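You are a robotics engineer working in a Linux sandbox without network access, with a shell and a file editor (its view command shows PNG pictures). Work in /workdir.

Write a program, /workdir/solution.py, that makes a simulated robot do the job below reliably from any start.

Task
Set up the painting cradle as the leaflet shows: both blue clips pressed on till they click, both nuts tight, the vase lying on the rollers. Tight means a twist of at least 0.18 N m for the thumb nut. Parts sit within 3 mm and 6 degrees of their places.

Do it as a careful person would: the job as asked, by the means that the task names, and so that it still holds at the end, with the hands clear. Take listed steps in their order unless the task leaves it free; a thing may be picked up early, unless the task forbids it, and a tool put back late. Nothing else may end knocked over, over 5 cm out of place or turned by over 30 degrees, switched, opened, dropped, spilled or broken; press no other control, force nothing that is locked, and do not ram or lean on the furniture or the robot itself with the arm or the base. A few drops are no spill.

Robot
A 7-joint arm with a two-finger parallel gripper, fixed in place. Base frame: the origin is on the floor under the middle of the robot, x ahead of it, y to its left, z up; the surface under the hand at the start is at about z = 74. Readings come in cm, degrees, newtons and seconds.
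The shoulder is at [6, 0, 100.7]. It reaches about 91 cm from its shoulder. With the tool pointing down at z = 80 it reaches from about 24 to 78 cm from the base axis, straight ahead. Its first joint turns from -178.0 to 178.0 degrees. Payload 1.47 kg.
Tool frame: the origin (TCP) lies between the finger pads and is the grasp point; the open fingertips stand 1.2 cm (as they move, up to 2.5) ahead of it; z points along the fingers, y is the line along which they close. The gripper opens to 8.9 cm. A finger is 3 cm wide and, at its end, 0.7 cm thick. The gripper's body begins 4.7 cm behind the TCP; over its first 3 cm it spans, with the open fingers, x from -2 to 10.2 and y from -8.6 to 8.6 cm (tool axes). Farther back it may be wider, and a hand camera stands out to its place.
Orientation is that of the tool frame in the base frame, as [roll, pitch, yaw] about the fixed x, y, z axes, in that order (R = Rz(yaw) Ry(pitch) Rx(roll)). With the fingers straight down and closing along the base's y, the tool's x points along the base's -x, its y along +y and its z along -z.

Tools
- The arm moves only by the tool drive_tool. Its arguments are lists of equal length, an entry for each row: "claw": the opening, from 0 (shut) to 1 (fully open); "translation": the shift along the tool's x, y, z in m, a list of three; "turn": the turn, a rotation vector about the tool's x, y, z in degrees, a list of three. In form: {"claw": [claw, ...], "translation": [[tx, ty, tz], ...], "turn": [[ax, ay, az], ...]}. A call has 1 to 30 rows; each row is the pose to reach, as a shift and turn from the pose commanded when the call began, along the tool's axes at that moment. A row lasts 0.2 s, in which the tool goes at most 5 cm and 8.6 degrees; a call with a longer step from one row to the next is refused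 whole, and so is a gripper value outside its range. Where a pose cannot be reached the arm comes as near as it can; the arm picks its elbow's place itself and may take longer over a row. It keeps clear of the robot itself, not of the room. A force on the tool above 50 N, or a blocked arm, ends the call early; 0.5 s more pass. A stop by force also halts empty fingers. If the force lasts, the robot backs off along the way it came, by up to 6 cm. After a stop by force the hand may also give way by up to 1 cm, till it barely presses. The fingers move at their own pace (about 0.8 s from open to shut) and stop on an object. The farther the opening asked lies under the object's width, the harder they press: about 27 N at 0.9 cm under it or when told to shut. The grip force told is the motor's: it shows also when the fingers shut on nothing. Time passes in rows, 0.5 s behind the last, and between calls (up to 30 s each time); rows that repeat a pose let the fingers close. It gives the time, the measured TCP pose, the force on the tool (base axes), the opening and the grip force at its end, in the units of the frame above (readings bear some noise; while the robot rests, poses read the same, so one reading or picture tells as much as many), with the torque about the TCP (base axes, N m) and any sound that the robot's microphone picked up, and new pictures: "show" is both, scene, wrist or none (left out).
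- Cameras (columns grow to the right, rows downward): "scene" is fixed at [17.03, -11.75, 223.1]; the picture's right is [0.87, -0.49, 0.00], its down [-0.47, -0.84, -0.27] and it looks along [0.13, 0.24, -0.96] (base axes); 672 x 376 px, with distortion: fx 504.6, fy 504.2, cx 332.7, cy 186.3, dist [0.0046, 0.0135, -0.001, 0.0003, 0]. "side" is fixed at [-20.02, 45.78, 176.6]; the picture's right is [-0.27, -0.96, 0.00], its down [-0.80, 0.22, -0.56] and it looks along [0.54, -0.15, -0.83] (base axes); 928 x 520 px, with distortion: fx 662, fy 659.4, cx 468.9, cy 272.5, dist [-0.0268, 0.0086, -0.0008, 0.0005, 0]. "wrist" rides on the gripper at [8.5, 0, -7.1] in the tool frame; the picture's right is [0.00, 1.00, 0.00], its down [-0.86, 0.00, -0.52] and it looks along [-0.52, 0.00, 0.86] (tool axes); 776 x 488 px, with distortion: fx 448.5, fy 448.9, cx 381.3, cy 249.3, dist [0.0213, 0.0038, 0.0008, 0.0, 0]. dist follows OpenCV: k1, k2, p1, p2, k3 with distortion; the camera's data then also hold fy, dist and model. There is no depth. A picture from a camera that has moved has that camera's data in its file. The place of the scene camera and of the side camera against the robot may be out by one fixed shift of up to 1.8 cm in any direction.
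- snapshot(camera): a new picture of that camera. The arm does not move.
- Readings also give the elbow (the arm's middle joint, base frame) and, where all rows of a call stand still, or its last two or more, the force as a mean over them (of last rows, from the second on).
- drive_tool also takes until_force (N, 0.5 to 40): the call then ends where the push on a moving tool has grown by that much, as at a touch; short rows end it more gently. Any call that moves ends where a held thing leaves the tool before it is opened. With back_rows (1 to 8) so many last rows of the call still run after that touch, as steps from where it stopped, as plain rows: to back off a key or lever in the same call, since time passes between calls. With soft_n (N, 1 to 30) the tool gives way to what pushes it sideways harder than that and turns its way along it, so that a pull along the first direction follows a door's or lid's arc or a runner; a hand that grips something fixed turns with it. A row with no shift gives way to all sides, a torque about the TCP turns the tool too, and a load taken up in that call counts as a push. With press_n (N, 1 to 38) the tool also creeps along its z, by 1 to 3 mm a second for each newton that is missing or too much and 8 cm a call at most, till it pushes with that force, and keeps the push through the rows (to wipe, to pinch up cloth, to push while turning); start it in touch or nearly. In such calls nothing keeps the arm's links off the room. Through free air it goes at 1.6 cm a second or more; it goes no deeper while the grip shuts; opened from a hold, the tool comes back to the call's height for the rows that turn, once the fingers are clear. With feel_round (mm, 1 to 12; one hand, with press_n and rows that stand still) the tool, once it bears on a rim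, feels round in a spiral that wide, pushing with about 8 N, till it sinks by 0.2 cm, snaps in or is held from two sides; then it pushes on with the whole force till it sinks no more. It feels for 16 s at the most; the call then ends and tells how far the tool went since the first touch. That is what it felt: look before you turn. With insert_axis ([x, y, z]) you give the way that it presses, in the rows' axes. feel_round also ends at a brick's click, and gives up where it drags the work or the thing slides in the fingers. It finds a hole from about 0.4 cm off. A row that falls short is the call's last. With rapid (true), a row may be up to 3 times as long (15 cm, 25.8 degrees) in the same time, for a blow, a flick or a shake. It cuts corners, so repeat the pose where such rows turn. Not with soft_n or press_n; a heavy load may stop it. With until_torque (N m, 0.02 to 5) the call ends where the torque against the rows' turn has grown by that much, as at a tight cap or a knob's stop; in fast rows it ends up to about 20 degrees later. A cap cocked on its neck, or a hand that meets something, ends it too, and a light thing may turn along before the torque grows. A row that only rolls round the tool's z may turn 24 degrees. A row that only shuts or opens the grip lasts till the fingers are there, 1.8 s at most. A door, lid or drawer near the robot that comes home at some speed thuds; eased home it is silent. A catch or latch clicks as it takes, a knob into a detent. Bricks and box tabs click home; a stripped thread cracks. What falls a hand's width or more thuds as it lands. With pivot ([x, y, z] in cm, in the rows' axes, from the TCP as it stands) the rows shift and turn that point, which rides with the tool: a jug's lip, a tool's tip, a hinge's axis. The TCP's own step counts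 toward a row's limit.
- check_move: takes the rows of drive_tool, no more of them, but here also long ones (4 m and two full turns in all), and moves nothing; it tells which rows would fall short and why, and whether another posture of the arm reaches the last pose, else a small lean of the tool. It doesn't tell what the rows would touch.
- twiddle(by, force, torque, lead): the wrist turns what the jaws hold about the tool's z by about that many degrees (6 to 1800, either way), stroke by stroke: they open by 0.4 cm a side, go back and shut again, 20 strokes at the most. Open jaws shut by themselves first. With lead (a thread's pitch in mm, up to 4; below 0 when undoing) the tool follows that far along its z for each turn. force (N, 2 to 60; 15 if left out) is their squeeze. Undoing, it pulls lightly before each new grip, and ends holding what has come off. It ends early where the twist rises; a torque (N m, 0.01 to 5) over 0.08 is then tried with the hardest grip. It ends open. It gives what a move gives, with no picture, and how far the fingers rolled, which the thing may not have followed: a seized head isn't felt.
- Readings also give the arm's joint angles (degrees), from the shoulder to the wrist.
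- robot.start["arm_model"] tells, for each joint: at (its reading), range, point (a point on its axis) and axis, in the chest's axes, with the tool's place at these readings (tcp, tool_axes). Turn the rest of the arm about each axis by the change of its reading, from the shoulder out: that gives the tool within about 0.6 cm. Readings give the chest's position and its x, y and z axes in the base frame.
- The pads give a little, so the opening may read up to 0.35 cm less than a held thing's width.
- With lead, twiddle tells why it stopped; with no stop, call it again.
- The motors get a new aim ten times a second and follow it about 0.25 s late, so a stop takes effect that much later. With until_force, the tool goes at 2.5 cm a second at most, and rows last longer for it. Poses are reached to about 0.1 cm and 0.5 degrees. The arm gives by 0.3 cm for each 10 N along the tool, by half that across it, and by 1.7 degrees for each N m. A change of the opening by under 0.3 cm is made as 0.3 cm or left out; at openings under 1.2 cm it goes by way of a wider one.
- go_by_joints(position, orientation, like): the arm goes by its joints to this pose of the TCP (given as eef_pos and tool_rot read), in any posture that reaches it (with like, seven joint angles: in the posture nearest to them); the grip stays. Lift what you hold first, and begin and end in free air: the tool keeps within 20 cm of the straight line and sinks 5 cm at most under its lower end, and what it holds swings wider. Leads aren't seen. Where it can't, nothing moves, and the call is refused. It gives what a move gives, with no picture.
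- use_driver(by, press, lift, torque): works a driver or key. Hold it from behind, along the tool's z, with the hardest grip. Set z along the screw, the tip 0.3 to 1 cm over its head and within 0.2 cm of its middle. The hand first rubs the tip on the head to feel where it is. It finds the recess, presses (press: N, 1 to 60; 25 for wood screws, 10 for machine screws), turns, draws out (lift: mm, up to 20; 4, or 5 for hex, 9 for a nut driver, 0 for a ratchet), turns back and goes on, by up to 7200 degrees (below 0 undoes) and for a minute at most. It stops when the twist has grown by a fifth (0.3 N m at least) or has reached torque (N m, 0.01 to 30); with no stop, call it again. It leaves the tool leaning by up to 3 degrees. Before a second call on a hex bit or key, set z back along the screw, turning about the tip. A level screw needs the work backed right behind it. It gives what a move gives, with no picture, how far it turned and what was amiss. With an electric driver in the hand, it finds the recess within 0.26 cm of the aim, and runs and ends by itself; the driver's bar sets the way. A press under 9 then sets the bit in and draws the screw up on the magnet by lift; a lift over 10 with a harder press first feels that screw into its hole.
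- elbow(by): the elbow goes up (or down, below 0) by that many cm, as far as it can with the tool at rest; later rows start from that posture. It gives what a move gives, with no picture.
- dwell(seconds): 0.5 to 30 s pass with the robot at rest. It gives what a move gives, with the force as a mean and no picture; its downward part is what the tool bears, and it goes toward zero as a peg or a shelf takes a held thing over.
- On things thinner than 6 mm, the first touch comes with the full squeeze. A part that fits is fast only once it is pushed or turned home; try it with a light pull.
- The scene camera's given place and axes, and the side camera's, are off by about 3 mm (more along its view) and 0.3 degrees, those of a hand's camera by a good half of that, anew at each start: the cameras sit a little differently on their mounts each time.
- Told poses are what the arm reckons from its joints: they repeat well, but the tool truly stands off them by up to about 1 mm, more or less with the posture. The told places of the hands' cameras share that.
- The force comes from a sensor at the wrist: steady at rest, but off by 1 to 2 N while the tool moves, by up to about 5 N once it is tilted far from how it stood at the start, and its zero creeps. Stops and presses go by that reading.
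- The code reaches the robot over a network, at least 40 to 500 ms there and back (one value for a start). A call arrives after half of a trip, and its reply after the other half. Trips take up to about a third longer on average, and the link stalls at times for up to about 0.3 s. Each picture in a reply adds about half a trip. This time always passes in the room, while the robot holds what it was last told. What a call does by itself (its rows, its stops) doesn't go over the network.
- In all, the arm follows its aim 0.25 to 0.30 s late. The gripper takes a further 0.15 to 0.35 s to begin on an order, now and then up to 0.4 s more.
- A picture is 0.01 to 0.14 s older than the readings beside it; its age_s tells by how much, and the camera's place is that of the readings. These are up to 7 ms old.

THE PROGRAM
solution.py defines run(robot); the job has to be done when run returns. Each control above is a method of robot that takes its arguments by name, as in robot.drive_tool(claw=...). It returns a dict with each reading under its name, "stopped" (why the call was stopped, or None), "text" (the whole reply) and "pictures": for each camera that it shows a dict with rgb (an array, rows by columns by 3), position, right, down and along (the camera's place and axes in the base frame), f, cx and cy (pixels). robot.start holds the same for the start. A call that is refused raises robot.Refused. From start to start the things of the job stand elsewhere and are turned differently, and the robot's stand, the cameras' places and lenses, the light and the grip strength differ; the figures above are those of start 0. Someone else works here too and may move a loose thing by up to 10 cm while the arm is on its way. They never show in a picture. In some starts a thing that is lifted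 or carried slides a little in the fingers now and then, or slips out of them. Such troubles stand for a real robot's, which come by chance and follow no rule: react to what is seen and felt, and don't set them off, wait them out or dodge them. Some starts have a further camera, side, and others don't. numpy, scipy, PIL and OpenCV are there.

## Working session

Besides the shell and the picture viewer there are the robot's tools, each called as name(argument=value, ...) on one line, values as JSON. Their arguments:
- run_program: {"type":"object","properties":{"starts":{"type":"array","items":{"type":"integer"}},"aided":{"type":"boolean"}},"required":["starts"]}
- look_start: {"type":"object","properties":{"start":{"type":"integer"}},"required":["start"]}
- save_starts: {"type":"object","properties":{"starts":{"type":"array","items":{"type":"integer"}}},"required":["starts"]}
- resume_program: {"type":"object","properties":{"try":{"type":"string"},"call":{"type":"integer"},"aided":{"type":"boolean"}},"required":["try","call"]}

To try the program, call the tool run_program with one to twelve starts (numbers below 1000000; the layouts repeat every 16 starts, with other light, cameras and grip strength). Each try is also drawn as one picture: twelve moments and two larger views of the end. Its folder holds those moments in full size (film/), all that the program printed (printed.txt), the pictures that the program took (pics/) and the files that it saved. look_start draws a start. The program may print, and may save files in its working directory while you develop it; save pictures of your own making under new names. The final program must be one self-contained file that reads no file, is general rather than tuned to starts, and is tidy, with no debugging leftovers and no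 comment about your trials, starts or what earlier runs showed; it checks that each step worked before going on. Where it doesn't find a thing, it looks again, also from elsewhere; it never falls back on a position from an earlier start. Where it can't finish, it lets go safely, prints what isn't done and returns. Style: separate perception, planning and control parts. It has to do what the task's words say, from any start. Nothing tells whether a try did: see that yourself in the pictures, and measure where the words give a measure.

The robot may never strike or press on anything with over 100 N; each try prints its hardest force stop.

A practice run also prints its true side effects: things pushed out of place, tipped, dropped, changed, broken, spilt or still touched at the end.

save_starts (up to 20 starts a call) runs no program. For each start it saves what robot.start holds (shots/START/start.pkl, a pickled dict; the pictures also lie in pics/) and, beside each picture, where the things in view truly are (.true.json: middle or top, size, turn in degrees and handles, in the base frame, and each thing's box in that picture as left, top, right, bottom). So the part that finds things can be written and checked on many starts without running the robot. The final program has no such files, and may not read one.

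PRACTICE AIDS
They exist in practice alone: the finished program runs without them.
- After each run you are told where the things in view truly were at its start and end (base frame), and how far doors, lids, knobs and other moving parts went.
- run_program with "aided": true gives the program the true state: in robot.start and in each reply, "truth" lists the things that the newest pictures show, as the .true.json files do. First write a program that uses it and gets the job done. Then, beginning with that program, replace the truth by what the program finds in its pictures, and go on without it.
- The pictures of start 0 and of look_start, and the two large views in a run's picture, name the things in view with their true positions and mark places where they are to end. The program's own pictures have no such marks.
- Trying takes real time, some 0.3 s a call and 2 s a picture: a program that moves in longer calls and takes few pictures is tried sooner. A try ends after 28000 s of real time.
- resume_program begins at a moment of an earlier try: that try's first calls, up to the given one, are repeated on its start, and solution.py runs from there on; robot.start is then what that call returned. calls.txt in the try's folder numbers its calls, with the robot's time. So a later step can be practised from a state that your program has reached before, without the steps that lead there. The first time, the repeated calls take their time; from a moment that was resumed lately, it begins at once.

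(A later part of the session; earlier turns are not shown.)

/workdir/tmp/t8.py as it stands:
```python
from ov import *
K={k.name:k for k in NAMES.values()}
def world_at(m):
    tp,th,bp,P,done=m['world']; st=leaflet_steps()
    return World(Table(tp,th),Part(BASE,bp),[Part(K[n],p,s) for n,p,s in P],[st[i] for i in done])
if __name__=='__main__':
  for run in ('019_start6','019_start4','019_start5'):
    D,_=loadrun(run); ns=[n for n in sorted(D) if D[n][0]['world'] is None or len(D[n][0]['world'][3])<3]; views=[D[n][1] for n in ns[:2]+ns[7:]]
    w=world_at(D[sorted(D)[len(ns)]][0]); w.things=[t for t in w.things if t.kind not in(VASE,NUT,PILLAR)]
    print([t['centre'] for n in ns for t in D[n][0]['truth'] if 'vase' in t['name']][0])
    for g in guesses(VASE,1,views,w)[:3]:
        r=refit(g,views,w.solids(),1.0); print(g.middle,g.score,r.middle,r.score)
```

```bash
cd /workdir; cat src/70_job.py src/40_scene.py
```

```text
# ======================================================================
# The job: taking, fitting and fastening
# ======================================================================

SQUARED = (0.3, 0.3, 1e-4, 1e-4, 1e-4, 1e-4)
TRIES = 16
THREAD_PITCH, THREAD_TURNS, NUT_TORQUE = 1.0, 6, 0.3


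class Job:
    def __init__(self, robot):
        self.arm = Arm(robot)
        self.camera = Camera(self.arm)
        self.scout = Scout(self.arm, self.camera)
        self.steps = leaflet_steps()
        self.transfer = None    # what is being done with the part in the hand

    @property
    def world(self):
        return self.scout.world

    def approach(self, pose, via):
        """Goes to the place from where the tool is to make for a pose. If it cannot, later plans shun that pose."""
        try:
            self.arm.go(via, self.world)
        except Trouble as trouble:
            self.world.failed += [pose] * 2 * (not isinstance(trouble, Slipped))
            raise

    # ---- taking a part

    def sight(self, part, slack, share):
        """A fresh fit of the part that is to be taken. Trouble if it shows less than a share as well as before."""
        others = self.world.screens(without=[self.transfer.part])
        seen = refit(part, [self.camera.view()], others, slack)
        shows = seen.score > max(share * part.score, 0.25)
        if not (shows or self.transfer.part.confirmed):
            raise Trouble(f"the {part.kind.name} does not show where it was")
        known_better = self.transfer.part.confirmed or part.kind is VASE
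        return seen if shows and (not known_better or norm(seen.middle - part.middle) > 0.5) else part

    def take(self, transfer):
        arm, world, part, kind = self.arm, self.world, transfer.part, transfer.part.kind
        arm.opening = transfer.opening
        self.approach(transfer.source @ transfer.grasp, transfer.source @ transfer.grasp @ frame(z=-BACK_OFF))
        hover = arm.aim
        try:
            seen = self.sight(Part(kind, transfer.source, part.score), 0.6, 0.65)
            grasp = seen.pose @ transfer.grasp
            arm.move(grasp @ frame(z=-BACK_OFF + 1))
            if not arm.is_at(grasp, 0.35 if arm.probe(grasp, 8) else 0.5):
                raise Trouble(f"the fingers were held up on the way to the {kind.name}")
            watched = kind is not VASE and self.camera.looks_down_on(seen.middle)
            if watched and norm(self.sight(seen, 0.4, 0.55).middle - seen.middle) > 0.4:
                raise Trouble(f"the {kind.name} has moved")
            arm.close_on(transfer.width)
        except Trouble:
            world.lose(part)
            world.failed += [transfer.source @ transfer.grasp] * part.confirmed
            arm.open(transfer.opening)
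            arm.move(hover, 1.5)
            raise
        world.things.remove(part)
        gripped = Part(kind, arm.pose @ inv(transfer.grasp))
        miss = seen.middle - gripped.middle
        gripped = Part(kind, shifted(gripped.pose, *miss - arm.pose[:3, 1] * (miss @ arm.pose[:3, 1])))
        if watched and not part.confirmed:
            gripped = refit(gripped, [self.camera.view()], world.screens(), 0.3, SQUARED)
        arm.load = Part(kind, inv(arm.pose) @ gripped.pose, part.score)

    def lift(self, transfer):
        arm = self.arm
        grasp = arm.aim
        if arm.probe(shifted(grasp, z=transfer.lift), 15, 0.5):
            arm.move(grasp, 1.0)
            self.world.lost.append(Part(arm.load.kind, arm.pose @ arm.load.pose))
            self.world.failed.append(grasp)
            self.let_go(transfer.opening)
            raise Trouble(f"the {transfer.part.kind.name} is caught on something")

    # ---- putting it down

    def let_go(self, opening):
        self.arm.open(opening)
        self.arm.move(self.arm.aim @ frame(z=-BACK_OFF), 1.5)

    def tow(self, transfer):
        arm, world = self.arm, self.world
        shift = transfer.goal[:3, 3] - transfer.source[:3, 3]
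        arm.probe(shifted(arm.aim, *shift), 12)
        shift = (arm.pose @ arm.load.pose - transfer.source)[:2, 3]
        world.things = world.changed(transfer.towed, [Part(thing.kind, shifted(thing.pose, *shift), thing.score)
                                                      for thing in transfer.towed + [transfer.part]]).things
        self.let_go(transfer.release)

    def shove(self, shove):
        arm, world = self.arm, self.world
        arm.open(0)
        arm.go(shifted(shove.start, z=5), world)
        world.lose(shove.part)
        if not arm.probe(shove.start, 6):
            arm.probe(shifted(shove.start, *shove.shift), 10)
            world.lost[-1] = Part(shove.part.kind, shifted(shove.part.pose, *(arm.pose - shove.start)[:2, 3]))
            arm.move(shifted(arm.aim, *-unit(shove.shift)), 0.5)
        arm.move(shifted(arm.aim, z=6), 1.5)

    def set_down(self, transfer):
        arm = self.arm
        tool = transfer.goal @ inv(arm.load.pose)
        self.approach(tool, shifted(tool, z=CLEAR_LIFT))
        arm.probe(shifted(tool, z=-0.6), 5, 0.2)
        part = Part(arm.load.kind, transfer.goal, arm.load.score)
        rests = part.corners[:, 2].min() < self.world.table.z + 0.2
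        (self.world.things if rests else self.world.lost).append(part)
        self.let_go(transfer.release)

    def sight_base(self):
        """The base as a fresh picture past the load shows it. Trouble if it has moved much."""
        arm, world = self.arm, self.world
        blockers = world.screens(without=[world.base]) + arm.load.solids.at(arm.pose).grown(0.1)
        base = refit(world.base, [self.camera.view()], blockers, 0.5)
        if base.shown < 100:
            return world.base
        if base.score < LEAST_SCORE or gap(base.pose, world.base.pose) > 0.8:
            world.base.score = 0.0
            raise Trouble("the base does not show where it was")
        return base

    def insert(self, step, seat):
        """Lowers the load into its guides; tells whether it is well inside them."""
        arm, kind = self.arm, step.kind
        arm.move(shifted(seat, z=step.travel + HOVER))
        arm.probe(shifted(seat, z=-0.6), 4 if kind is VASE else 8)
        if arm.pose[2, 3] - seat[2, 3] > (0.8 if kind is NUT else 0.3) and kind is not VASE:
            arm.feel_in(9 if kind in (NUT, CLIP) else 18, 3)
        return arm.pose[2, 3] - seat[2, 3] < min(step.travel - 0.2, 1.0)

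    def put(self, transfer):
        arm, world, step, kind = self.arm, self.world, transfer.step, transfer.part.kind
        place, snaps = inv(world.base.pose) @ transfer.goal, arm.snaps
        seat = transfer.goal @ inv(arm.load.pose)
        self.approach(seat, shifted(seat, z=step.travel + HOVER))
        for base in (world.base, self.sight_base()):
            seat = base.pose @ place @ inv(arm.load.pose)
            if self.insert(step, seat) or arm.snaps > snaps:
                break
            arm.move(shifted(seat, z=step.travel + HOVER), 1.0)
        else:
            raise Trouble(f"the {kind.name} does not go into its place")
        if kind is CLIP and arm.snaps == snaps:
            arm.opening = transfer.width - FIRM_SQUEEZE
            arm.drive([arm.aim])
            arm.probe(shifted(seat, z=-1.2), 35, 0.1)
        fast = self.tighten() if kind is NUT else arm.snaps > snaps
        world.done.append(step)
        if kind not in (CLIP, NUT):
            self.let_go(transfer.release)
            return self.scout.check(step)
        try:
            self.let_go(transfer.release)
            if not (fast or kind is CLIP and (fast := self.press(world.fitted(step)))):
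                raise Trouble(f"the {kind.name} is not fast")
        finally:
            if not fast:
                world.done.remove(step)
                world.lost.append(world.fitted(step))

    # ---- fastening

    def press(self, clip):
        """Presses on a clip with the tips of the shut fingers; tells whether it snapped."""
        arm, touch, snaps = self.arm, plan_press(clip, self.world), self.arm.snaps
        arm.open(0)
        arm.go(shifted(touch, z=3), self.world)
        arm.probe(shifted(touch, z=-0.5), 6)
        arm.probe(shifted(arm.aim, z=-1.6), 30, 0.1)
        if arm.snaps == snaps:
            arm.move(shifted(touch, z=0.6), 0.5)
            arm.feel_in(36, 2)
        arm.move(shifted(touch, z=5), 1.0)
        return arm.snaps > snaps

    def tighten(self):
        """Runs a nut down its stud; tells whether it came tight. One that binds early is undone."""
        arm, rolled = self.arm, 0.0
        while rolled < 2 * 360 * THREAD_TURNS:
            rolled += max(arm.twiddle(1080, lead=THREAD_PITCH, torque=NUT_TORQUE), 100)
            if "twist" in (arm.stopped or ""):
                if rolled > 0.75 * 360 * THREAD_TURNS:
                    return True
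                arm.twiddle(-min(rolled + 360, 1800), lead=-THREAD_PITCH)
                break
            if arm.width < 1:
                break
        return False

    # ---- the steps

    def carry_out(self, transfer):
        self.transfer = transfer
        self.take(transfer)
        if transfer.towed:
            return self.tow(transfer)
        self.lift(transfer)
        if transfer.step:
            self.put(transfer)
        else:
            self.set_down(transfer)

    def empty_hand(self):
        """After a trouble: puts down what the hand still holds, or notes where it lost it."""
        arm = self.arm
        if arm.load and arm.grip:
            self.set_down(plan_setting_down(self.transfer, arm.pose @ arm.load.pose, self.world))
        elif arm.load:
            self.world.lost.append(Part(arm.load.kind, arm.pose @ arm.load.pose))
            arm.open(self.transfer.release)
            arm.move(shifted(arm.aim, z=5))

    def advance(self, step):
        """Does the next thing that a step needs."""
        world = self.world
        self.empty_hand()
        self.scout.account_for(step.kind)
        for part in world.of(step.kind):
            if step.kind not in (CLIP, NUT) and part.sits_as(world.fitted(step)):
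                world.things.remove(part)
                return world.done.append(step)
        move = plan_step(step, world)
        if move is None:
            for part in world.of(step.kind):
                world.failed.append(frame(*part.middle))
                world.lose(part)
            raise Trouble(f"the hand does not get at the {step.kind.name}")
        return self.shove(move) if isinstance(move, Shove) else self.carry_out(move)

    def undone(self):
        return [step for step in self.steps if not self.world or step not in self.world.done]

    def assemble(self):
        tries = Counter()
        while self.undone():
            step = self.undone()[0]
            tries[step] += 1
            if tries[step] > TRIES:
                raise Trouble(f"the {step.kind.name} could not be fitted")
            try:
                self.advance(step)
            except Trouble as trouble:
                print(f"{step.kind.name}: {trouble}")

    def withdraw(self):
        """Leaves the hand empty and well above everything."""
        for _ in range(3):
            try:
                self.empty_hand()
                return self.arm.travel(aloft(self.arm.aim, self.world), self.world)
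            except Trouble as trouble:
                print(f"withdrawing: {trouble}")


def run(robot):
    job = Job(robot)
    try:
        job.scout.survey()
        job.assemble()
    except (Trouble, Missing) as trouble:
        print(f"Stopped: {trouble}")
    if job.transfer:
        job.withdraw()
    left = [step.kind.name for step in job.undone()]
    print(f"Not done: {', '.join(left)}" if left else "The cradle is set up.")
# ======================================================================
# Perception: finding things
# ======================================================================

TABLE_HEIGHT = 74.0
CELL = 0.3
LEAST_SCORE, GOOD_SCORE = 0.35, 0.55


def measure_light(picture):
    """White balance and exposure from a picture that shows a good share of the blue table."""
    rgb = cv2.GaussianBlur(picture["rgb"].astype(np.float32), (0, 0), 3)[::4, ::4].reshape(-1, 3)
    rgb = rgb[rgb.mean(axis=1) > 40]
    tint = tints(rgb)
    blueness = tint[:, 1] - tint[:, 0]
    table = np.abs(blueness - np.percentile(blueness, 88)) < 0.06
    return Light(np.median(tint[table], axis=0) - TABLE_TINT, float(np.median(rgb[table].mean(axis=1))))


def find_table(views, z):
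    """The rectangle round what the views show of the table's top."""
    points = []
    for view in views:
        mask = cv2.morphologyEx((view.likeness("table") > 0.7).astype(np.uint8), cv2.MORPH_OPEN, np.ones((9, 9)))
        points.append(view.on_level(4 * np.argwhere(mask[::4, ::4])[:, ::-1], z)[:, :2])
    cells = np.vstack(points) - SHOULDER[:2] + 150
    cells = cells[((cells >= 0) & (cells < 300)).all(axis=1)].astype(int)
    plan = np.zeros((300, 300), np.uint8)
    plan[cells[:, 1], cells[:, 0]] = 1
    count, labels = cv2.connectedComponents(cv2.dilate(plan, np.ones((5, 5))))
    if count < 2:
        raise Trouble("the table is not in view")
    cells = np.argwhere(plan * (labels == np.bincount(labels[plan > 0]).argmax()))[:, ::-1]
    middle, size, angle = cv2.minAreaRect(cells.astype(np.float32))
    middle = np.array(middle) + 0.5 - 150
    yaw = angle + 90 * (size[1] > size[0])
    if np.sin(np.radians(heading(middle) - yaw)) < 0:
        yaw += 180
    return Table(frame(*(middle + SHOULDER[:2]), z, yaw), np.sort(size)[::-1] / 2)


def colour_map(colour, height, views, table, blockers, bulge=0.0):
    """A plan of the table: how well the views agree on a colour at this height above each cell.

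    With a bulge, the colour is looked for that far in front of the cell.
    """
    xs, ys = (np.arange(-half - 3, half + 3, CELL) for half in table.half)
    cells = apply(table.pose, np.stack([*np.meshgrid(xs, ys), np.full((len(ys), len(xs)), height)], axis=-1))
    total, weight = np.zeros((2, len(ys), len(xs)), np.float32)
    for view in views:
        pixels = view.project(cells + bulge * unit((view.eye - cells) * [1, 1, 0]))
        trust = sample(view.open_area(blockers), pixels) * view.frames(pixels) / norm(cells - view.eye, axis=2) ** 3
        total += trust * sample(view.likeness(colour), pixels)
        weight += trust
    return cells, total / (weight + 1e-12)


def stencil(outline, yaw):
    """A filter that answers with 1 to a patch of this outline on bare ground."""
    size = 2 * int(norm(outline[:, :2], axis=1).max() / CELL) + 13
    corners = apply(frame(yaw=yaw), outline)[:, :2] / CELL + size // 2
    inside = np.zeros((size, size), np.uint8)
    cv2.fillConvexPoly(inside, cv2.convexHull(np.round(corners * 16).astype(np.int32)), 1, shift=4)
    inside = cv2.erode(inside, cv2.getStructuringElement(cv2.MORPH_CROSS, (3, 3)))
    ring = cv2.dilate(inside, np.ones((9, 9))) - cv2.dilate(inside, np.ones((3, 3)))
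    return (inside / inside.sum() - ring / ring.sum()).astype(np.float32)


def candidates(kind, stance, views, world):
    """Likely poses of a part that rests in this stance, by its colour and outline, the best first."""
    table, outline = world.table, apply(stance, kind.patch)
    screen = world.of(LEAFLET)[0].solids if world.of(LEAFLET) else NOTHING
    cells, plan = colour_map(kind.colour, outline[:, 2].mean(), views, table, screen, VASE_RADIUS * (kind is VASE))
    upright_round = kind.axis == 2 and stance[2, 2] ** 2 > 0.9
    yaws = [0] if upright_round else range(-24, 25, 3) if kind is LEAFLET else range(-90, 90, 6)
    answers = np.array([cv2.filter2D(plan.astype(np.float32), -1, stencil(outline, yaw),
                                     borderType=cv2.BORDER_CONSTANT) for yaw in yaws])
    apart = 0.9 * np.ptp(outline[:, :2], axis=0).min() + 0.6
    merit = answers.max(axis=0) * table.holds(cells, 8.0 if kind is LEAFLET else 0.5)
    while merit.max() > 0.1:
        cell = np.unravel_index(merit.argmax(), merit.shape)
        yaw = heading(table.pose[:3, 0]) + yaws[answers[:, cell[0], cell[1]].argmax()]
        yield Part(kind, frame(*cells[cell][:2], table.z, yaw) @ stance, merit[cell])
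        merit[norm(cells - cells[cell], axis=2) < apart] = 0


def best_views(part, views, blockers, most=5):
    """The views that show a part best."""
    points = apply(part.pose, part.kind.edges.start[::3])
    merits = np.array([view.sees(points, blockers).mean() ** 2 / norm(view.eye - part.middle) for view in views])
    if part.kind is VASE:       # its paint shows only from the side
        merits *= [1 - dot(unit(view.eye - part.middle), part.pose[:3, 2]) ** 8 for view in views]
    return [views[i] for i in np.argsort(-merits)[:most] if merits[i] > 0]


def flower_shift(pose, views):
    """How far along its axis a vase lies from a pose, by its three rows of flowers. It takes several views."""
    shifts, ring = np.linspace(-1.2, 1.2, 81), circle(VASE_FACETS, 0, count=96)
    merit = np.zeros(len(shifts))
    for view, row in itertools.product(views, FLOWER_ROWS):
        facing = dot(unit(apply(inv(pose), view.eye) - ring - row * UP), unit(ring))
        points = apply(pose, ring + (row + shifts)[:, None, None] * UP)
        merit += sample(view.likeness("yellow"), view.project(points)) @ excess(facing, 0.7)
    merit = cv2.GaussianBlur(merit, (0, 0), 6)
    return shifts[merit.argmax()] if len(views) > 2 and merit.max() > 1.5 else 0.0


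def refit(part, views, blockers, slack=1.0, spread=ON_LEVEL):
    """A part's pose as the views show it, when it is within slack of where it was taken to be."""
    views = best_views(part, views, blockers)
    if not views:
        return Part(part.kind, part.pose, 0.0)
    widest = np.clip(slack * views[0].focus[0] / norm(views[0].eye - part.middle), 5, 30)
    if part.kind.axis == 2 and abs(part.pose[2, 2]) > 0.99:
        spread = (*spread[:5], 1e-4)
    fit = fit_pose(part, views, blockers, spread, np.round(np.geomspace(widest, 2, 6)))
    if part.kind is VASE and abs(fit.pose[2, 2]) < 0.7:     # the paint's border is ragged; the glass's is true
        pose = fit_pose(Part(GLASS, fit.pose), views, blockers, spread, (6, 4, 3, 2, 2)).pose
        return replace(fit, pose=pose @ frame(z=flower_shift(pose, views)))
    return fit


def fit_in_place(meant, views, blockers):
    """How a part really sits that is meant to sit so: just shifted, unless a free fit is clearly better."""
    level = refit(meant, views, blockers, 0.7, UNTURNED)
    free = refit(meant, views, blockers, 0.7, FREE)
    return free if free.score > level.score + 0.1 else level


def overlaps(part, others):
    """Whether the part's middle lies over the ground that another one stands on."""
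    for other in others:
        outline = cv2.convexHull(other.corners[:, :2].astype(np.float32))
        if cv2.pointPolygonTest(outline, part.middle[:2].tolist(), True) > -0.6:
            return True
    return False


def guesses(kind, count, views, world):
    """Poses that are worth a fit when looking for parts of a kind."""
    if kind is CHEEK:
        return [Part(CHEEK, tray.pose @ frame(yaw=yaw) @ frame(0, y, SLOT_FLOOR))
                for tray in world.of(CHEEK_TRAY) for yaw in (0, 90) for y in (-3, 3)]
    others = [part for part in world.parts() if (kind, part.kind) != (ROLLER, ROLLER_TRAY)]
    stance = frame(z=ROLLER_RADIUS * (kind is ROLLER))
    free = (part for part in candidates(kind, stance, views, world) if not overlaps(part, others))
    found = list(itertools.islice(free, count + 3))
    if kind is BASE:
        return [Part(BASE, part.pose @ frame(x, yaw=yaw), part.score)
                for part in found[:2] for x in (0, -2, 2) for yaw in (0, 180)]
    return [Part(kind, shifted(part.pose, z=SLOT_FLOOR * overlaps(part, world.of(ROLLER_TRAY))), part.score)
            for part in found]


def find(kind, count, views, world):
    """Up to count parts of a kind that the views show and the world does not hold yet."""
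    blockers, fits = world.screens(), []
    for guess in guesses(kind, count, views, world):
        part = refit(guess, views, blockers, 2.0 if kind in (LEAFLET, VASE) else 1.0)
        fits.append((part.score * guess.score ** 0.3, part))
    found = []
    for _, part in sorted(fits, key=lambda fit: -fit[0]):
        if part.score > LEAST_SCORE and not overlaps(part, found + world.of(kind)):
            found.append(part)
    return found[:count]


def take_stock(world, views, kinds=None):
    """Adds the missing things, or those of some kinds, that the views show as they are laid out."""
    for kind, count in Counter(world.missing()).items():
        if kinds is None or kind in kinds:
            world.things += find(kind, count, views, world)


def review(world, views):
    """Follows the things that the views show shifted a little, and notes those that are gone."""
    for thing in [thing for thing in world.things if thing.kind is not LEAFLET]:
        blockers = world.screens(without=[thing])
        points = apply(thing.pose, thing.kind.edges.start)
        if sum(view.sees(points, blockers).mean() > 0.7 for view in views) > 1:
            seen = refit(thing, views, blockers, 0.7)
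            if seen.score > 0.7 * thing.score:
                world.things[world.things.index(thing)] = seen
            else:
                world.lose(thing)


def calibrate(base, views, blockers):
    """The camera's error on its mount and the base's pose, from views taken all round the base."""
    x = np.zeros(12)
    spread = [0.2] * 3 + [0.25] * 3 + [1, 1, 0.5, 1e-4, 1e-4, 2]
    for reach in (8, 5, 3, 2, 2):
        for view in views:
            view.pose = view.told @ nudge(x[:6])
        found = [match_edges(BASE, base.pose @ nudge(x[6:]), view, blockers, reach) for view in views]

        def misses(y):
            return np.concatenate([m.misses(inv(m.view.told @ nudge(y[:6])) @ base.pose @ nudge(y[6:])) for m in found])

        weights = np.concatenate([m.weights for m in found]) * 0.1
        x = robust_solve(misses, weights, x, spread, max(0.8, reach / 3))
    return x[:6], Part(BASE, base.pose @ nudge(x[6:]))
```

```bash
cd /workdir; cat src/45_fallen.py; sed -n 230,355p src/20_models.py
```

```text
# ======================================================================
# Perception: a part that lies in any pose
# ======================================================================

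VOXEL, FACINGS, HIGHEST_FOOT = 0.4, 16, 9.2
FALLEN_RADIUS = 10.5


def certainty(part):
    """By how much a fit's score passes a false one's. Steel and glass show weakly; shadows pass for black."""
    return part.score - {PILLAR: 0.42, VASE: 0.45, NUT: 0.64}.get(part.kind, GOOD_SCORE)


def orientations(kind):
    """Turns that cover the ways a part can lie, finely enough for its size."""
    half = np.ptp(kind.tipped_edges.start, axis=0) / 2
    lever = norm(half)

    def steps(radius, last):
        return np.arange(0, last + 1, 90 / np.ceil(max(1.7 * radius, 3)))

    if kind.axis is not None:
        tilts = [(pitch, 0) for pitch in steps(lever, 90 if kind in (ROLLER, PILLAR) else 180)]
    elif kind is REST:
        tilts = itertools.product(steps(0.7 * lever, 35), (0, 30, -30, 60, -60, 90))
    else:
        tilts = [(pitch, roll) for pitch in steps(0.85 * lever, 90)
                 for roll in steps(norm(half[1:]) * np.cos(np.radians(pitch)), 359 * (pitch < 89))]
    return [frame(yaw=yaw, pitch=pitch, roll=roll) for pitch, roll in tilts for yaw in steps(1.15 * lever, 359)]


def edge_evidence(view, colour):
    """For each way that an edge may face: how well each pixel suits the outline of a thing of this colour."""
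    smooth = cv2.GaussianBlur(view.rgb, (0, 0), 1.0)
    dx, dy = cv2.Sobel(smooth, -1, 1, 0, scale=0.3), cv2.Sobel(smooth, -1, 0, 1, scale=0.3)
    grid = np.stack(np.meshgrid(*map(np.arange, view.size)), axis=-1)
    for angle in np.arange(FACINGS) * 2 * np.pi / FACINGS:
        x, y = np.cos(angle), np.sin(angle)
        slope = excess(norm(dx * x + dy * y, axis=2) - 1.2 * norm(dy * x - dx * y, axis=2), 0)
        inside, outside = (sample(view.likeness(colour), grid + side * np.array([x, y])) for side in (-3, 3))
        merit = slope / (slope + 5 + 0.05 * smooth.mean(axis=2)) * inside * (1 - 0.6 * outside)
        merit = cv2.GaussianBlur(np.minimum(merit / 0.25, 1).astype(np.float32), (0, 0), 1.2)
        yield sum(cv2.dilate(merit, disc(radius)) for radius in (3, 6, 9)) / 3


def outline_votes(kind, views, world, centre, radius):
    """For each way that a part may be turned, the place near a centre where the views suit it best."""
    edges = kind.tipped_edges
    lengths = norm(edges.end - edges.start, axis=1)
    marks = np.interp(np.arange(0.2, lengths.sum(), 0.45), np.r_[0, np.cumsum(lengths)], np.arange(len(lengths) + 1))
    which, share = marks.astype(int), marks[:, None] % 1
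    points = edges.start[which] * (1 - share) + edges.end[which] * share - kind.middle
    along, left, right = unit(edges.end - edges.start)[which], edges.left[which], edges.right[which]
    convex = dot(np.cross(left, right), along) > 0
    skin = (kind.skin - kind.middle)[np.linspace(0, len(kind.skin) - 1, 30).astype(int)]

    size = norm(kind.corners - kind.middle, axis=1).max() + VOXEL
    across = np.arange(-radius - size, radius + size, VOXEL)
    heights = np.arange(-VOXEL, HIGHEST_FOOT + 2 * size + VOXEL, VOXEL)
    voxels = np.stack(np.meshgrid(heights, across, across, indexing="ij")[::-1], axis=-1).reshape(-1, len(across), 3)
    voxels += [*centre[:2], world.table.z]
    strides = len(across) ** np.arange(3)
    taken = (world.screens().near(centre, radius + size + 8).distance(voxels).ravel() < -0.3) * np.int16(250)
    votes = []
    for view in views:
        pixels = view.project(voxels)
        shown = view.frames(pixels) & (sample(view.open_area(NOTHING), pixels) > 0.5)
        votes.append([np.where(shown, 100 * sample(evidence, pixels), 30).astype(np.uint8).ravel()
                      for evidence in edge_evidence(view, kind.colour)])

    voxels, count = voxels.reshape(-1, 3), int(HIGHEST_FOOT / VOXEL) * strides[2]
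    outside = (norm(voxels[:count, :2] - centre[:2], axis=1) > radius) * np.int16(20000)
    for turn in orientations(kind):
        first = int(round(1 - apply(turn, kind.corners - kind.middle)[:, 2].min() / VOXEL)) * strides[2]
        total, offsets = -outside, first + np.round(apply(turn, points) / VOXEL).astype(int) @ strides
        for view, facings in zip(views, votes):
            to_camera = view.pose[:3, :3].T @ turn[:3, :3]
            eye = (view.eye - centre) @ turn[:3, :3] - points
            rim = np.flatnonzero(convex & ((dot(left, eye) > 0) != (dot(right, eye) > 0)))
            rim = rim[np.linspace(0, len(rim) - 1, 20).astype(int)]
            normals = np.cross(along[rim], eye[rim]) * np.sign(dot(left, eye))[rim, None] @ to_camera.T
            for offset, facing in zip(offsets[rim], np.round(heading(normals.T) * FACINGS / 360).astype(int)):
                votes_here = facings[facing % FACINGS][max(offset, 0):][:count]
                total[:len(votes_here)] += votes_here
        for offset in first + np.round(apply(turn, skin) / VOXEL).astype(int) @ strides:
            taken_here = taken[max(offset, 0):][:count]
            total[:len(taken_here)] -= taken_here
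        best = total.argmax()
        yield Part(kind, frame(*voxels[first + best]) @ turn @ frame(*-kind.middle), total[best] / (2000 * len(views)))


def levelled(part, views, blockers):
    """The part set exactly into the stance that it nearly has, if it has one."""
    for stance in part.kind.stances:
        if part.tilt_from(stance) < 4:
            ups = equivalents(part.kind, stance)[:, 2, :3] @ part.pose[:3, :3].T
            turn = np.degrees(np.cross(ups[ups[:, 2].argmax()], UP))
            pose = frame(*part.middle) @ nudge([0, 0, 0, *turn]) @ shifted(part.pose, *-part.middle)
            level = refit(Part(part.kind, pose), views, blockers, 0.3, ANY_HEIGHT)
            return level if level.score > part.score - 0.06 else part
    return part


def hollow_shows(part, views, z, radius, rim):
    """How much darker than its rim the middle of a round part's end is; 0 if no view faces that end."""
    out, shares = part.pose[:3, 2] * np.sign(z - part.kind.middle[2]), []
    rings = apply(part.pose, np.array([circle(radius, z), circle(rim, z)]))
    for view in views:
        if unit(view.eye - rings[0, 0]) @ out > 0.35 and view.sees(rings[1]).all():
            inner, outer = np.median(sample(view.rgb.mean(axis=2), view.project(rings)), axis=1)
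            shares.append(1 - (inner + 1) / (outer + 1))
    return np.median(shares) - 0.2 if shares else 0.0


def cup_hollow(cup, views):
    return hollow_shows(cup, views, 4.8, 1.1, 1.71)


def right_way_round(part, views, blockers):
    """The part or its mirror image, where their outlines are alike: a hollow or the vase's neck tells."""
    mirrors = {VASE: (4.55, lambda vase: refit(Part(GLASS, vase.pose), views, blockers, 0.2, [0.03] * 6).score),
               NUT: (1.5, lambda nut: hollow_shows(nut, views, 0.0, 0.12, 0.8)),
               CUP: (4.8, lambda cup: cup_hollow(cup, views))}
    if part.kind not in mirrors:
        return part
    length, evidence = mirrors[part.kind]
    mirrored = refit(Part(part.kind, part.pose @ frame(z=length, roll=180)), views, blockers, 0.3, FREE)
    return max(part, mirrored, key=evidence)


def find_fallen(kind, views, world, centre, last=None):
    """A part of this kind that lies near a centre, in whatever pose or still as it was last; or None."""
    votes = sorted(outline_votes(kind, views, world, centre, FALLEN_RADIUS), key=lambda part: -part.score)
    tries = [next(part for part in votes if part.pose[2, 2] > 0.999)]
    for part in votes[:300]:
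        if len(tries) < 14 and all(part.miss(other) > 0.8 or part.pose[2, :3] @ other.pose[2, :3] < 0 for other in tries):
            tries.append(part)
    blockers, ground = world.screens(), world.changed(gone=world.of(LEAFLET)).obstacles()
    fits = [refit(refit(part, views, blockers, 0.7, FREE), views, blockers, 0.3, FREE) for part in tries]
    stood = [Part(kind, frame(*part.middle, heading(part.pose[:3, 0])) @ frame(*-kind.middle))
             for part in sorted(fits, key=lambda part: -part.score)[:2]]
    fits += [refit(part, views, blockers, 0.7, ANY_HEIGHT) for part in tries[:1] + stood]
    fits = [right_way_round(part, views, blockers) for part in fits if certainty(part) > -0.05]
    if last and (same := refit(last, views, blockers, 0.5)).score > 0.8 * last.score:
        fits.append(replace(right_way_round(same, views, blockers) if kind is CUP else same, confirmed=True))

    def rests(part):
        skin = apply(part.pose, kind.skin)
        return ground.distance(skin).min() < 0.5 and (blockers + world.table.solids).distance(skin).min() > -0.55

    def known(part):
        return any(twin.kind is kind and norm(twin.middle - part.middle) < 1.2 for twin in world.parts())

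    good = [part for part in fits if (part.confirmed or certainty(part) > 0) and rests(part) and not known(part)]
    if not good:
        return None
    best = max(good, key=lambda part: part.score + 0.15 * np.log(part.shown) + 0.1 * part.confirmed
               + 0.05 * (part.pose[2, 2] > 0.99))
    return best if best.confirmed else levelled(best, views, blockers)


def colour_spots(kind, views, world):
    """Spots on the table where the views show a kind's colour; first those that nothing known explains."""
    cells, plan = colour_map(kind.colour, 1.5, views, world.table, world.solids(world.parts(world.of(LEAFLET))))
    known = world.solids() + BOARD.at(world.base.pose)
    twins = sum((part.solids for part in world.parts() if part.kind is kind), NOTHING)
    merit = cv2.GaussianBlur(plan * np.where(known.distance(cells) < 1, 0.4, 1), (0, 0), 0.9 / CELL)
    merit *= world.table.holds(cells, 1.5) & (twins.distance(cells) > 2)
    while merit.max() > 0.08:
        spot = cells[np.unravel_index(merit.argmax(), merit.shape)]
        merit[norm(cells - spot, axis=2) < 10] = 0
        yield spot


@dataclass(eq=False)
class Step:
    """One part's place on the base, as the leaflet shows it."""
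    kind: Kind
    place: np.ndarray
    travel: float               # from where the part meets its guides to its place
    most_lean: float = 50.0     # of the tool that brings it


def leaflet_steps():
    axle = POCKET_FLOOR + AXLE_Z
    clip = POCKET_FLOOR + CHEEK_TOP - CLIP_SKIRT
    rest = BASE_TOP + 5.8
    vase = axle + np.sqrt((ROLLER_RADIUS + VASE_FACETS) ** 2 - NOTCH_X ** 2)
    sides = (-1, 1)
    return ([Step(PAN, frame(0, CRADLE_Y, POCKET_FLOOR), 1.0)]
            + [Step(CHEEK, frame(s * CHEEK_X, CRADLE_Y, POCKET_FLOOR, 90), 1.0) for s in sides]
            + [Step(ROLLER, frame(0, CRADLE_Y + s * NOTCH_X, axle), 1.5) for s in sides]
            + [Step(CLIP, frame(s * CHEEK_X, CRADLE_Y, clip, 90), 1.1, 31.0) for s in sides]
            + [Step(PILLAR, frame(s * STUD_X, STUD_Y, BASE_TOP), STUD_TOP - BASE_TOP) for s in sides]
            + [Step(REST, frame(0, STUD_Y, rest), STUD_TOP - rest)]
            + [Step(NUT, frame(s * STUD_X, STUD_Y, rest + 1.2), 1.0, 2.0) for s in sides]
            + [Step(CUP, frame(CUP_X, CUP_Y, POCKET_FLOOR), 1.0)]
            + [Step(VASE, frame(-6.05, CRADLE_Y, vase) @ ON_END, 1.2)])


@dataclass
class Table:
    """The top: its middle with y pointing away from the robot, and its half length and depth."""
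    pose: np.ndarray
    half: np.ndarray

    @property
    def z(self):
        return self.pose[2, 3]

    def holds(self, points, margin=0.0):
        return np.all(np.abs(apply(inv(self.pose), points)[..., :2]) < self.half - margin, axis=-1)

    @property
    def solids(self):
        """The top and the walls that may stand along its ends and its back."""
        x, y = self.half + 0.5
        planes = [(0, 0, 1, 0), (1, 0, 0, x), (-1, 0, 0, x), (0, -1, 0, y)]
        return Solids(np.array([plane], float) for plane in planes).at(self.pose)


@dataclass
class World:
    """What stands where, as last seen."""
    table: Table
    base: Part = None
    things: list = field(default_factory=list)      # loose parts, holders, the leaflet
    done: list = field(default_factory=list)        # the steps whose parts are on the base
    lost: list = field(default_factory=list)        # parts that have gone missing, where they were last
    failed: list = field(default_factory=list)      # tool poses at which something went wrong

    def fitted(self, step):
        return Part(step.kind, self.base.pose @ step.place)

    def parts(self, without=()):
        found = [thing for thing in self.things + [self.base] if thing and thing not in without]
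        return found + [self.fitted(step) for step in self.done if step not in without]

    def changed(self, gone=(), new=()):
        return replace(self, things=[thing for thing in self.things if thing not in gone] + list(new))

    def of(self, kind):
        return [thing for thing in self.things if thing.kind is kind]

    def missing(self):
        """The kinds of which something is not accounted for, once for each piece."""
        known = [part.kind for part in self.parts()]
        return [kind for kind, count in STOCK for _ in range(count - known.count(kind))]

    def lose(self, part):
        self.things.remove(part)
        self.lost.append(part)

    def screens(self, without=()):
        """What may hide a part from a camera. The holders don't count: parts sit down in them."""
        return self.solids([*without, *self.of(ROLLER_TRAY), *self.of(CHEEK_TRAY)])

    def solids(self, without=()):
        return sum((part.solids for part in self.parts(without)), Solids())

    def obstacles(self):
        board = BOARD.at(self.base.pose) if self.base else NOTHING
        return self.solids() + board + self.table.solids + PEDESTAL


SHOULDER = np.array([6.0, 0.0, 100.7])
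UPPER_ARM, FOREARM, FOREARM_KINK, WRIST_BACK, WRIST_ASIDE = 29.77, 35.12, np.radians(12.75), 24.68, 7.6
PEDESTAL = Solids.around([drum([(9.0, 60), (9.0, 108)], *SHOULDER[:2])])
HAND_DOWN = frame(roll=180)
FULL_OPENING = 8.88


def fingertip(opening):
    """How far the fingertips stand ahead of the TCP; they swing on links 5.5 cm long."""
    return np.sqrt(5.5 ** 2 - (3.55 - (FULL_OPENING - opening) / 2) ** 2) - 3.0


def hand_balls(opening):
    """Balls (x, y, z, radius) that fill the hand, in the tool's frame."""
    tip, inner = fingertip(opening), opening / 2
    knuckle = np.array([0, 5.8 + 0.24 * opening, tip - 6.8 - 0.17 * opening, 1.0])
    half = [(x, inner + 0.35, tip - back, 0.35) for x in (-1.15, 0, 1.15) for back in np.arange(0.35, 4.3, 0.75)]
    half += [(0, inner + 0.6, tip - back, 0.6) for back in (1.6, 2.6, 3.6)]
    half += list(np.linspace([0, inner + 0.9, tip - 4.8, 1.0], knuckle, 4))
    half += [(0, 3.3, -6.9, 2.2), (0, 1.1, -6.9, 2.2), (0, 2.4, -10.0, 3.0), (0, 1.5, -14.0, 4.0)]
    rest = [(9.4, 0, -8.6, 2.3), (6.8, 0, -10.8, 1.1), (4.6, 0, -12.2, 1.1), (-4.0, 0, -10.5, 2.8),
            (0, 0, -18.0, 5.5), (0, 0, -24.0, 5.5)]
    return np.vstack([half, np.array(half) * [1, -1, 1, 1], rest])


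@lru_cache(maxsize=None)
def finger_solids(opening):
    """What the fingers hide from the hand's camera, in the tool's frame."""
    tip, inner = fingertip(opening), opening / 2
    return Solids.around(box(xs, side * (inner + np.array(ys)), tip - np.array(zs)) for side in (-1, 1)
                         for xs, ys, zs in (((-1.6, 1.6), (0, 0.75), (0, 4.4)),
                                            ((-1.0, 1.0), (0, 1.3), (0.7, 4.4)),
                                            ((-1.6, 1.6), (-0.1, 2.2), (4.0, 8.0))))
```

```bash
cd /workdir; cat tmp/ev.sh tmp/lg.sh tmp/t22.py tmp/t15.py dev_log.py; ls tries 2>/dev/null | tail -8; ls
```

```text
#!/bin/bash
# ev.sh RUNPREFIX [max lines]: notable events
for d in /workdir/runs/$1*; do echo "== $(basename $d)"; awk 'match($0,/[#@][0-9]+/){n=substr($0,RSTART+1,RLENGTH-1)} /^!!/{sub(/^!!/,"@" n " !")} {print}' $d/log.txt | grep -E '@[0-9]+ !|SLID|heard: [^s]|REFUSED|Error|SHORT.*False|RESULT False|press RES|find_fallen|took' | grep -v "cradle is set up" | sed -e 's/.* p\[.*heard/heard/' -e 's/^ *//' -e 's/; the commanded pose.*//' -e 's/find_fallen //' -e 's/  */ /g' -e 's/\(rubber\|slotted\|rest\|keeper\|thumb\|brush\|drip\) \([a-z]\)/\2/g' -e 's/! \([a-z ]*\): the \1/! \1/' | cut -c1-${3:-110} | uniq | head -${2:-12} | paste -sd'|' ; done
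#!/bin/bash
# lg.sh RUN [from-call] [lines] [width]: compact log
d=/workdir/runs/$1; [ -d $d ] || d=$(ls -d /workdir/runs/$1* | tail -1)
awk -v f="${2:-0}" 'match($0,/[#@][0-9]+/){n=substr($0,RSTART+1,RLENGTH-1)+0} n>=f' $d/log.txt | sed -e 's/the force on the tool changed by as much as was asked.*got/FORCE/' -e 's/ J\[[^]]*\]//' -e "s/'until_force'/uf/" -e 's/ drive / d/' | cut -c1-${4:-200} | head -${3:-60}
from t8 import *
import re
def state(run,n):
    meta=pickle.load(open(f'/workdir/runs/{run}/meta.pkl','rb')); w=world_at([m for m in meta if m['n']<=n][-1])
    l=[l for l in open(f'/workdir/runs/{run}/log.txt') if l.startswith(f'  #{n} ')][0]
    g=lambda k: eval(re.search(k+r'(\[[^]]*\])',l).group(1)); p,r,J=g(' p'),g(' r'),g(' J')
    return w,frame(*p,r[2],r[1],r[0]),J,float(re.search(r' w([0-9.]+)',l).group(1))
if __name__=='__main__':
  for run,n in (('026_start13',81),('026_start4',75),('026_start0',64)):
    w,P,J,wd=state(run,n); print(run,polar(P).round(),J)
    ups=np.array([shifted(P,z=z) for z in range(0,22,3)]); s,wr,el,_=posture(ups); print(s.round(1),norm(wr-SHOULDER,axis=1).round(),arm_strain(ups,w).round(1),hand_room(ups,wd,w.obstacles()).round(1))
    for e in (from_polar(30,45,92),from_polar(-30,60,85,0,0,90)):
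        try: print(len(plan_route(P,e,8.88,w,None,J[6])))
        except Trouble as t: print(t)
from dd import *
def views(run,ns):
    return get(dict(run=run,ns=ns))
if __name__=='__main__':
    ims=[]
    V,w=views('021_start2',[330,332,334,336,339]); ims+=[around(v,[35.8,-12.5,75.1],240,[],'',r=6) for v in V]
    V,w=views('021_start3',[286,288,290,292,294]); ims+=[around(v,[49,23.1,75.1],240,[],'',r=6) for v in V]
    ims+=[around(v,[46.05,45.35,77.1],240,[],'',r=6) for v in V]
    sheet(ims,cols=5)


# ---- development only ----
import pickle, time as _time, traceback
np.set_printoptions(precision=2,suppress=True,linewidth=200)
_log=open('log.txt','w',buffering=1); _print=print
def print(*a,**k):
    _print('!!',*a,file=_log); NOTES.append(R.n)
    if a[0].startswith(('Not done','Stopped')): _print(a[0][:100])
NOTES=[]
def log(*a): _print(*a,file=_log)
TRUE={'vase':'half painted vase'}
class Logged:
    def __init__(s, robot):
        s._r=robot; s.start=robot.start; s.Refused=robot.Refused; s.n=0; s.meta=[]; s.last=robot.start; s.truth=robot.start.get('truth') or []; s.label=''; s.seen=[]
    def __getattr__(s,name):
        f=getattr(s._r,name)
        def call(**kw):
            s.n+=1
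            try: r=f(**kw)
            except Exception as e:
                log(f'  #{s.n} {name} REFUSED {e}'); raise
            if 'eef_pos' in r:
                s.last=r
                keys=('time_s','eef_pos','tool_rot','contact_force','ft_torque','gripper_width','gripper_force','joint angles','elbow','chest')
                extra=' | '.join(l for l in r['text'].split('\n') if l and not l.startswith(keys+('joints allow','mean force')))
                o={k:(np.round(v,2).tolist() if not isinstance(v,str) else v) for k,v in kw.items() if k not in('claw','translation','turn','like','position','orientation')}
                log(f"  #{s.n} {name[:5]} {len(kw.get('claw',[]))} {o or ''} t{r['time_s']:.0f} p{r['eef_pos']} r{r['tool_rot']} F{r['contact_force']} w{r['gripper_width']} g{r['gripper_force']} J{[round(j) for j in r['joint angles']]} {extra}".replace(', ',','))
            elif name!='snapshot': log(f'  #{s.n} {name}',{k:v for k,v in r.items() if k not in('pictures','truth')})
            if r.get('pictures'):
                s.truth=r.get('truth') or []
                held=J.arm.load if J else None; mine=None
                if held and s.truth:
                    est=Part(held.kind,J.arm.pose@held.pose); ts=[t for t in s.truth if t['name']==TRUE.get(held.kind.name,held.kind.name)]
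                    if ts:
                        mine=min(ts,key=lambda t:norm(est.middle-t['centre'])); e=(mine['centre']-est.middle)@J.arm.pose[:3,:3]
                        log(f"    @{s.n} INHAND {held.kind.name} off{e} tilt{mine['tilt']} {'SLID' if norm(e)>.25 else ''}")
                for t in s.truth:
                    if t is not mine and not any(n==t['name'] and norm(np.subtract(c,t['centre']))<.6 for n,c in s.seen):
                        if QUIET[0] is False or sum(n==t['name'] for n,c in s.seen)>=(2 if t['name'].split()[-1] in('cheek','roller','clip','pillar','nut') else 1):
                            b=apply(inv(J.world.base.pose),t['centre']) if J and J.world and J.world.base else np.full(3,99.)
                            if abs(b[0])>15 or abs(b[1])>8.5: log(f"    @{s.n} NEWPLACE {t['name']} {t['centre']} yaw{t['yaw']} tilt{t['tilt']}")
                        s.seen.append((t['name'],t['centre']))
                s.meta.append(dict(n=s.n,label=s.label,pos=s.last['eef_pos'],rot=s.last['tool_rot'],width=s.last['gripper_width'],truth=r.get('truth'),held=held and (held.kind.name,held.pose),
                    world=J and J.world and J.world.base and (J.world.table.pose,J.world.table.half,J.world.base.pose,[(p.kind.name,p.pose,p.score) for p in J.world.things],[J.steps.index(x) for x in J.world.done])))
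                pickle.dump(s.meta,open('meta.pkl','wb'))
            return r
        return call
R=None; J=None
def versus(part):
    ts=[t for t in R.truth if t['name']==TRUE.get(part.kind.name,part.kind.name)]
    if not ts: return ''
    t=min(ts,key=lambda t:norm(part.middle-t['centre'])); yaw=wrap(2*(heading(part.pose[:3,0])-t['yaw']+90*(part.kind in(CHEEK,CLIP))))/2
    return f"err{part.middle-t['centre']} {yaw*(part.kind.axis!=2):.1f} tilt{t['tilt']}"
_refit=refit; QUIET=[True]
def refit(part,views,blockers,*a,**k):
    r=_refit(part,views,blockers,*a,**k)
    if not QUIET[0]:
        d=np.r_[r.middle-part.middle,Rotation.from_matrix(r.pose[:3,:3]@part.pose[:3,:3].T).as_rotvec(degrees=True)]
        log(f'    @{R.n} {traceback.extract_stack()[-2].name} {part.kind.name} s{r.score:.2f} n{r.shown} d{d} {versus(r)}')
    return r
_find=find
def find(kind,*a,**k):
    q=QUIET[0]; QUIET[0]=True; r=_find(kind,*a,**k); QUIET[0]=q
    log(f'    @{R.n} find {kind.name}',[(p.middle.round(1).tolist(),round(float(p.score),2)) for p in r]); return r
def _wrap(cls,name):
    f=getattr(cls,name)
    def g(s,*a,**k):
        if name not in('empty_hand','insert'): log(f'> {name} @{R.n}',*[x.kind.name if hasattr(x,'kind') else x.name if isinstance(x,Kind) else f'{x.part.kind.name} cost{x.cost:.1f} lean{lean(x.source@x.grasp):.0f}/{lean(x.goal@x.grasp):.0f} open{x.opening:.1f}/{x.release:.1f}' if isinstance(x,Transfer) else x.round(1) if isinstance(x,np.ndarray) and x.ndim==1 else '' for x in a])
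        if name=='take': QUIET[0]=False; pickle.dump((s.camera.light.cast,s.camera.light.level,s.camera.error,s.camera.mount),open('cam.pkl','wb'))
        try: r=f(s,*a,**k)
        except Trouble as e: log(f'! {name} @{R.n} {type(e).__name__}: {e}'); raise
        if name=='insert': log(f'    @{R.n} {name} SHORT {(s.arm.pose-a[-1])[:3,3]} {r}')
        if name in('press','tighten'): log(f'    @{R.n} {name} RESULT {r}')
        return r
    setattr(cls,name,g)
for _n in ('take','shove','put','set_down','tow','empty_hand','insert','tighten','press'): _wrap(Job,_n)
for _n in ('survey','search','look_for','inspect','find_base'): _wrap(Scout,_n)
_init=Job.__init__
def _i(s,r):
    global J; _init(s,r); J=s
Job.__init__=_i
def _quiet(f,show):
    def g(*a,**k):
        q=QUIET[0]; QUIET[0]=True; t=_time.process_time(); r=f(*a,**k); QUIET[0]=q; log(f'    @{R.n} {f.__name__} {_time.process_time()-t:.0f}s',show(r,*a)); return r
    return g
def _tilt(p): return np.degrees(np.arccos(np.clip(p.pose[2,2],-1,1)))
find_fallen=_quiet(find_fallen,lambda r,*a: r and f'FOUND {r.kind.name} {r.middle} mytilt{_tilt(r):.0f} s{r.score:.2f} {"confirmed" if r.confirmed else ""} {versus(r)}')
review=_quiet(review,lambda r,w,v:[p.kind.name for p in w.lost])
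_plan_step=plan_step
def plan_step(*a):
    t=_time.process_time(); r=_plan_step(*a); t=_time.process_time()-t
    if t>8: log(f'    @{R.n} plan_step took {t:.0f}s')
    return r
_run=run
def run(robot):
    global R; R=Logged(robot); t=_time.process_time()
    try: _run(R)
    except Exception: log(traceback.format_exc()); _print(traceback.format_exc().splitlines()[-1][-100:])
    _print('notes',sorted(set(NOTES))[:20]); log('cpu',_time.process_time()-t)
build.sh
dev_drop.py
dev_force.py
dev_log.py
dev_mess.py
dev_scatter.py
dev_survey.py
dev_thorough.py
dev_x.py
log.txt
pics
runs
shots
solution.py
src
start0
tmp
```

```bash
cd /workdir; ls runs | tail -8; cat tmp/dd.py | head -60; grep -E '^> |find |!!' runs/030_start55/log.txt | head -40 | cut -c1-200
```

```text
029_start35
029_start60
030_start48
030_start49
030_start50
030_start54
030_start55
030_start56
"""drop cases"""
from t8 import *
TN={v.name:k for k,v in NAMES.items()}
def cases(pattern='0[2-9]*'):
    out=[]
    for d in sorted(glob.glob('/workdir/runs/019*'))+sorted(glob.glob('/workdir/runs/'+pattern)):
        run=os.path.basename(d)
        if not os.path.exists(d+'/meta.pkl'): continue
        meta=pickle.load(open(d+'/meta.pkl','rb'))
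        for lab,g in itertools.groupby(meta,lambda m:m['label']):
            if lab.startswith('drop'):
                g=list(g); a=lab[5:].replace('|',' ').split(); kind=' '.join(a[:-3]); spot=np.array(a[-3:],float)
                ts=[t for m in g for t in m['truth'] or [] if t['name']==TN[kind]]; w=world_at(g[0])
                ts=[t for t in ts if not any(p.kind.name==kind and norm(p.middle-t['centre'])<.8 for p in w.parts())]
                t=min(ts,key=lambda t:norm(t['centre']-spot)) if ts else None
                out.append(dict(run=run,ns=[m['n'] for m in g],kind=kind,spot=spot,t=t))
    return out
def get(c):
    D=load(c['run']); cc,l,e,mount=pickle.load(open(f"/workdir/runs/{c['run']}/cam.pkl",'rb')); L=Light(cc,l)
    ms=[(m,p) for m,p in D if m['n'] in c['ns']]
    return [mkview(m,p,L,e) for m,p in ms],world_at(ms[0][0])
def around(v,centre,size,parts=(),text='',r=8):
    c=v.project(np.array(centre,float)); h=r*v.focus[0]/norm(v.eye-centre); sc=size/2/h
    M=np.array([[sc,0,size/2-sc*c[0]],[0,sc,size/2-sc*c[1]]])
    im=cv2.warpAffine(np.clip(255*(v.rgb[...,::-1]/(1.7*v.light.level))**.8,0,255).astype(np.uint8),M,(size,size))
    for p in parts:
        for u in v.project(apply(p.pose,visible_edges(p.kind,p.pose,v,NOTHING,4.0)[0])): cv2.circle(im,tuple(((M@[*u,1])*16).astype(int).tolist()),10,(0,255,0),-1,cv2.LINE_AA,4)
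    cv2.putText(im,text,(3,12),0,.42,(0,255,255),1); return im
if __name__=='__main__':
    C=cases(); pickle.dump(C,open('cases.pkl','wb')); ims=[]
    for i,c in enumerate(C):
        V,w=get(c); t=c['t']
        ims.append(around(V[0],t['centre'] if t else c['spot'],190,text=f"{i} {c['kind'].split()[-1]} "+(f"t{t['tilt']} d{norm((t['centre']-c['spot'])[:2]):.0f}" if t else 'none')))
    sheet(ims,cols=8)
> survey @0
    @12 find leaflet [([68.4, 3.0, 87.3], 0.62)]
> find_base @12 
    @12 find cradle base [([46.9, 1.7, 79.1], 0.91)]
    @41 find cheek holder [([61.2, 31.9, 75.1], 0.75)]
    @41 find slotted cheek [([61.2, 28.9, 78.1], 0.76), ([61.1, 35.0, 78.1], 0.74)]
    @41 find roller holder [([45.5, 31.7, 74.8], 0.88)]
    @41 find rubber roller [([48.1, 30.7, 76.3], 0.92), ([50.6, 49.9, 75.5], 0.76)]
    @41 find hand rest [([32.8, 3.6, 74.7], 0.72)]
    @41 find brush cup [([73.7, -28.6, 76.5], 0.62)]
    @41 find drip pan [([35.6, -24.1, 75.0], 0.83)]
    @41 find keeper clip [([31.0, 22.2, 75.0], 0.9), ([63.1, 44.4, 75.0], 0.83)]
    @41 find vase [([52.1, -22.4, 80.1], 0.61)]
    @41 find thumb nut [([32.7, -37.3, 75.0], 0.96), ([46.4, -34.9, 75.0], 0.88)]
    @41 find rest pillar [([56.1, -37.7, 77.0], 0.92), ([81.2, -6.6, 77.0], 0.38)]
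> take @41 drip pan cost1.7 lean0/0 open8.0/6.8
> put @49 drip pan cost1.7 lean0/0 open8.0/6.8
> take @56 slotted cheek cost0.2 lean0/0 open3.8/2.6
> put @65 slotted cheek cost0.2 lean0/0 open3.8/2.6
> take @72 slotted cheek cost0.9 lean10/10 open3.8/2.6
> put @80 slotted cheek cost0.9 lean10/10 open3.8/2.6
> take @88 rubber roller cost1.0 lean0/0 open5.4/4.2
> put @97 rubber roller cost1.0 lean0/0 open5.4/4.2
> inspect @117  
> take @117 rubber roller cost2.0 lean0/0 open5.4/4.2
> put @125 rubber roller cost2.0 lean0/0 open5.4/4.2
> inspect @142  
> take @142 keeper clip cost1.5 lean0/0 open4.6/3.4
> put @150 keeper clip cost1.5 lean0/0 open4.6/3.4
> take @159 keeper clip cost1.9 lean20/20 open4.6/3.4
> put @167 keeper clip cost1.9 lean20/20 open4.6/3.4
> take @177 rest pillar cost0.3 lean0/0 open4.8/3.6
> put @185 rest pillar cost0.3 lean0/0 open4.8/3.6
!! rest pillar: the hand does not get at the rest pillar
> search @193 rest pillar rest pillar
> look_for @193 rest pillar [81.2 -6.6 77. ] rest pillar
> look_for @205 rest pillar [ 81.3 -33.   75.6]
!! a view is left out: no place to look from
> look_for @215 rest pillar [79.5 10.2 75.6]
> look_for @247 rest pillar [81.9 59.7 75.6]
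```

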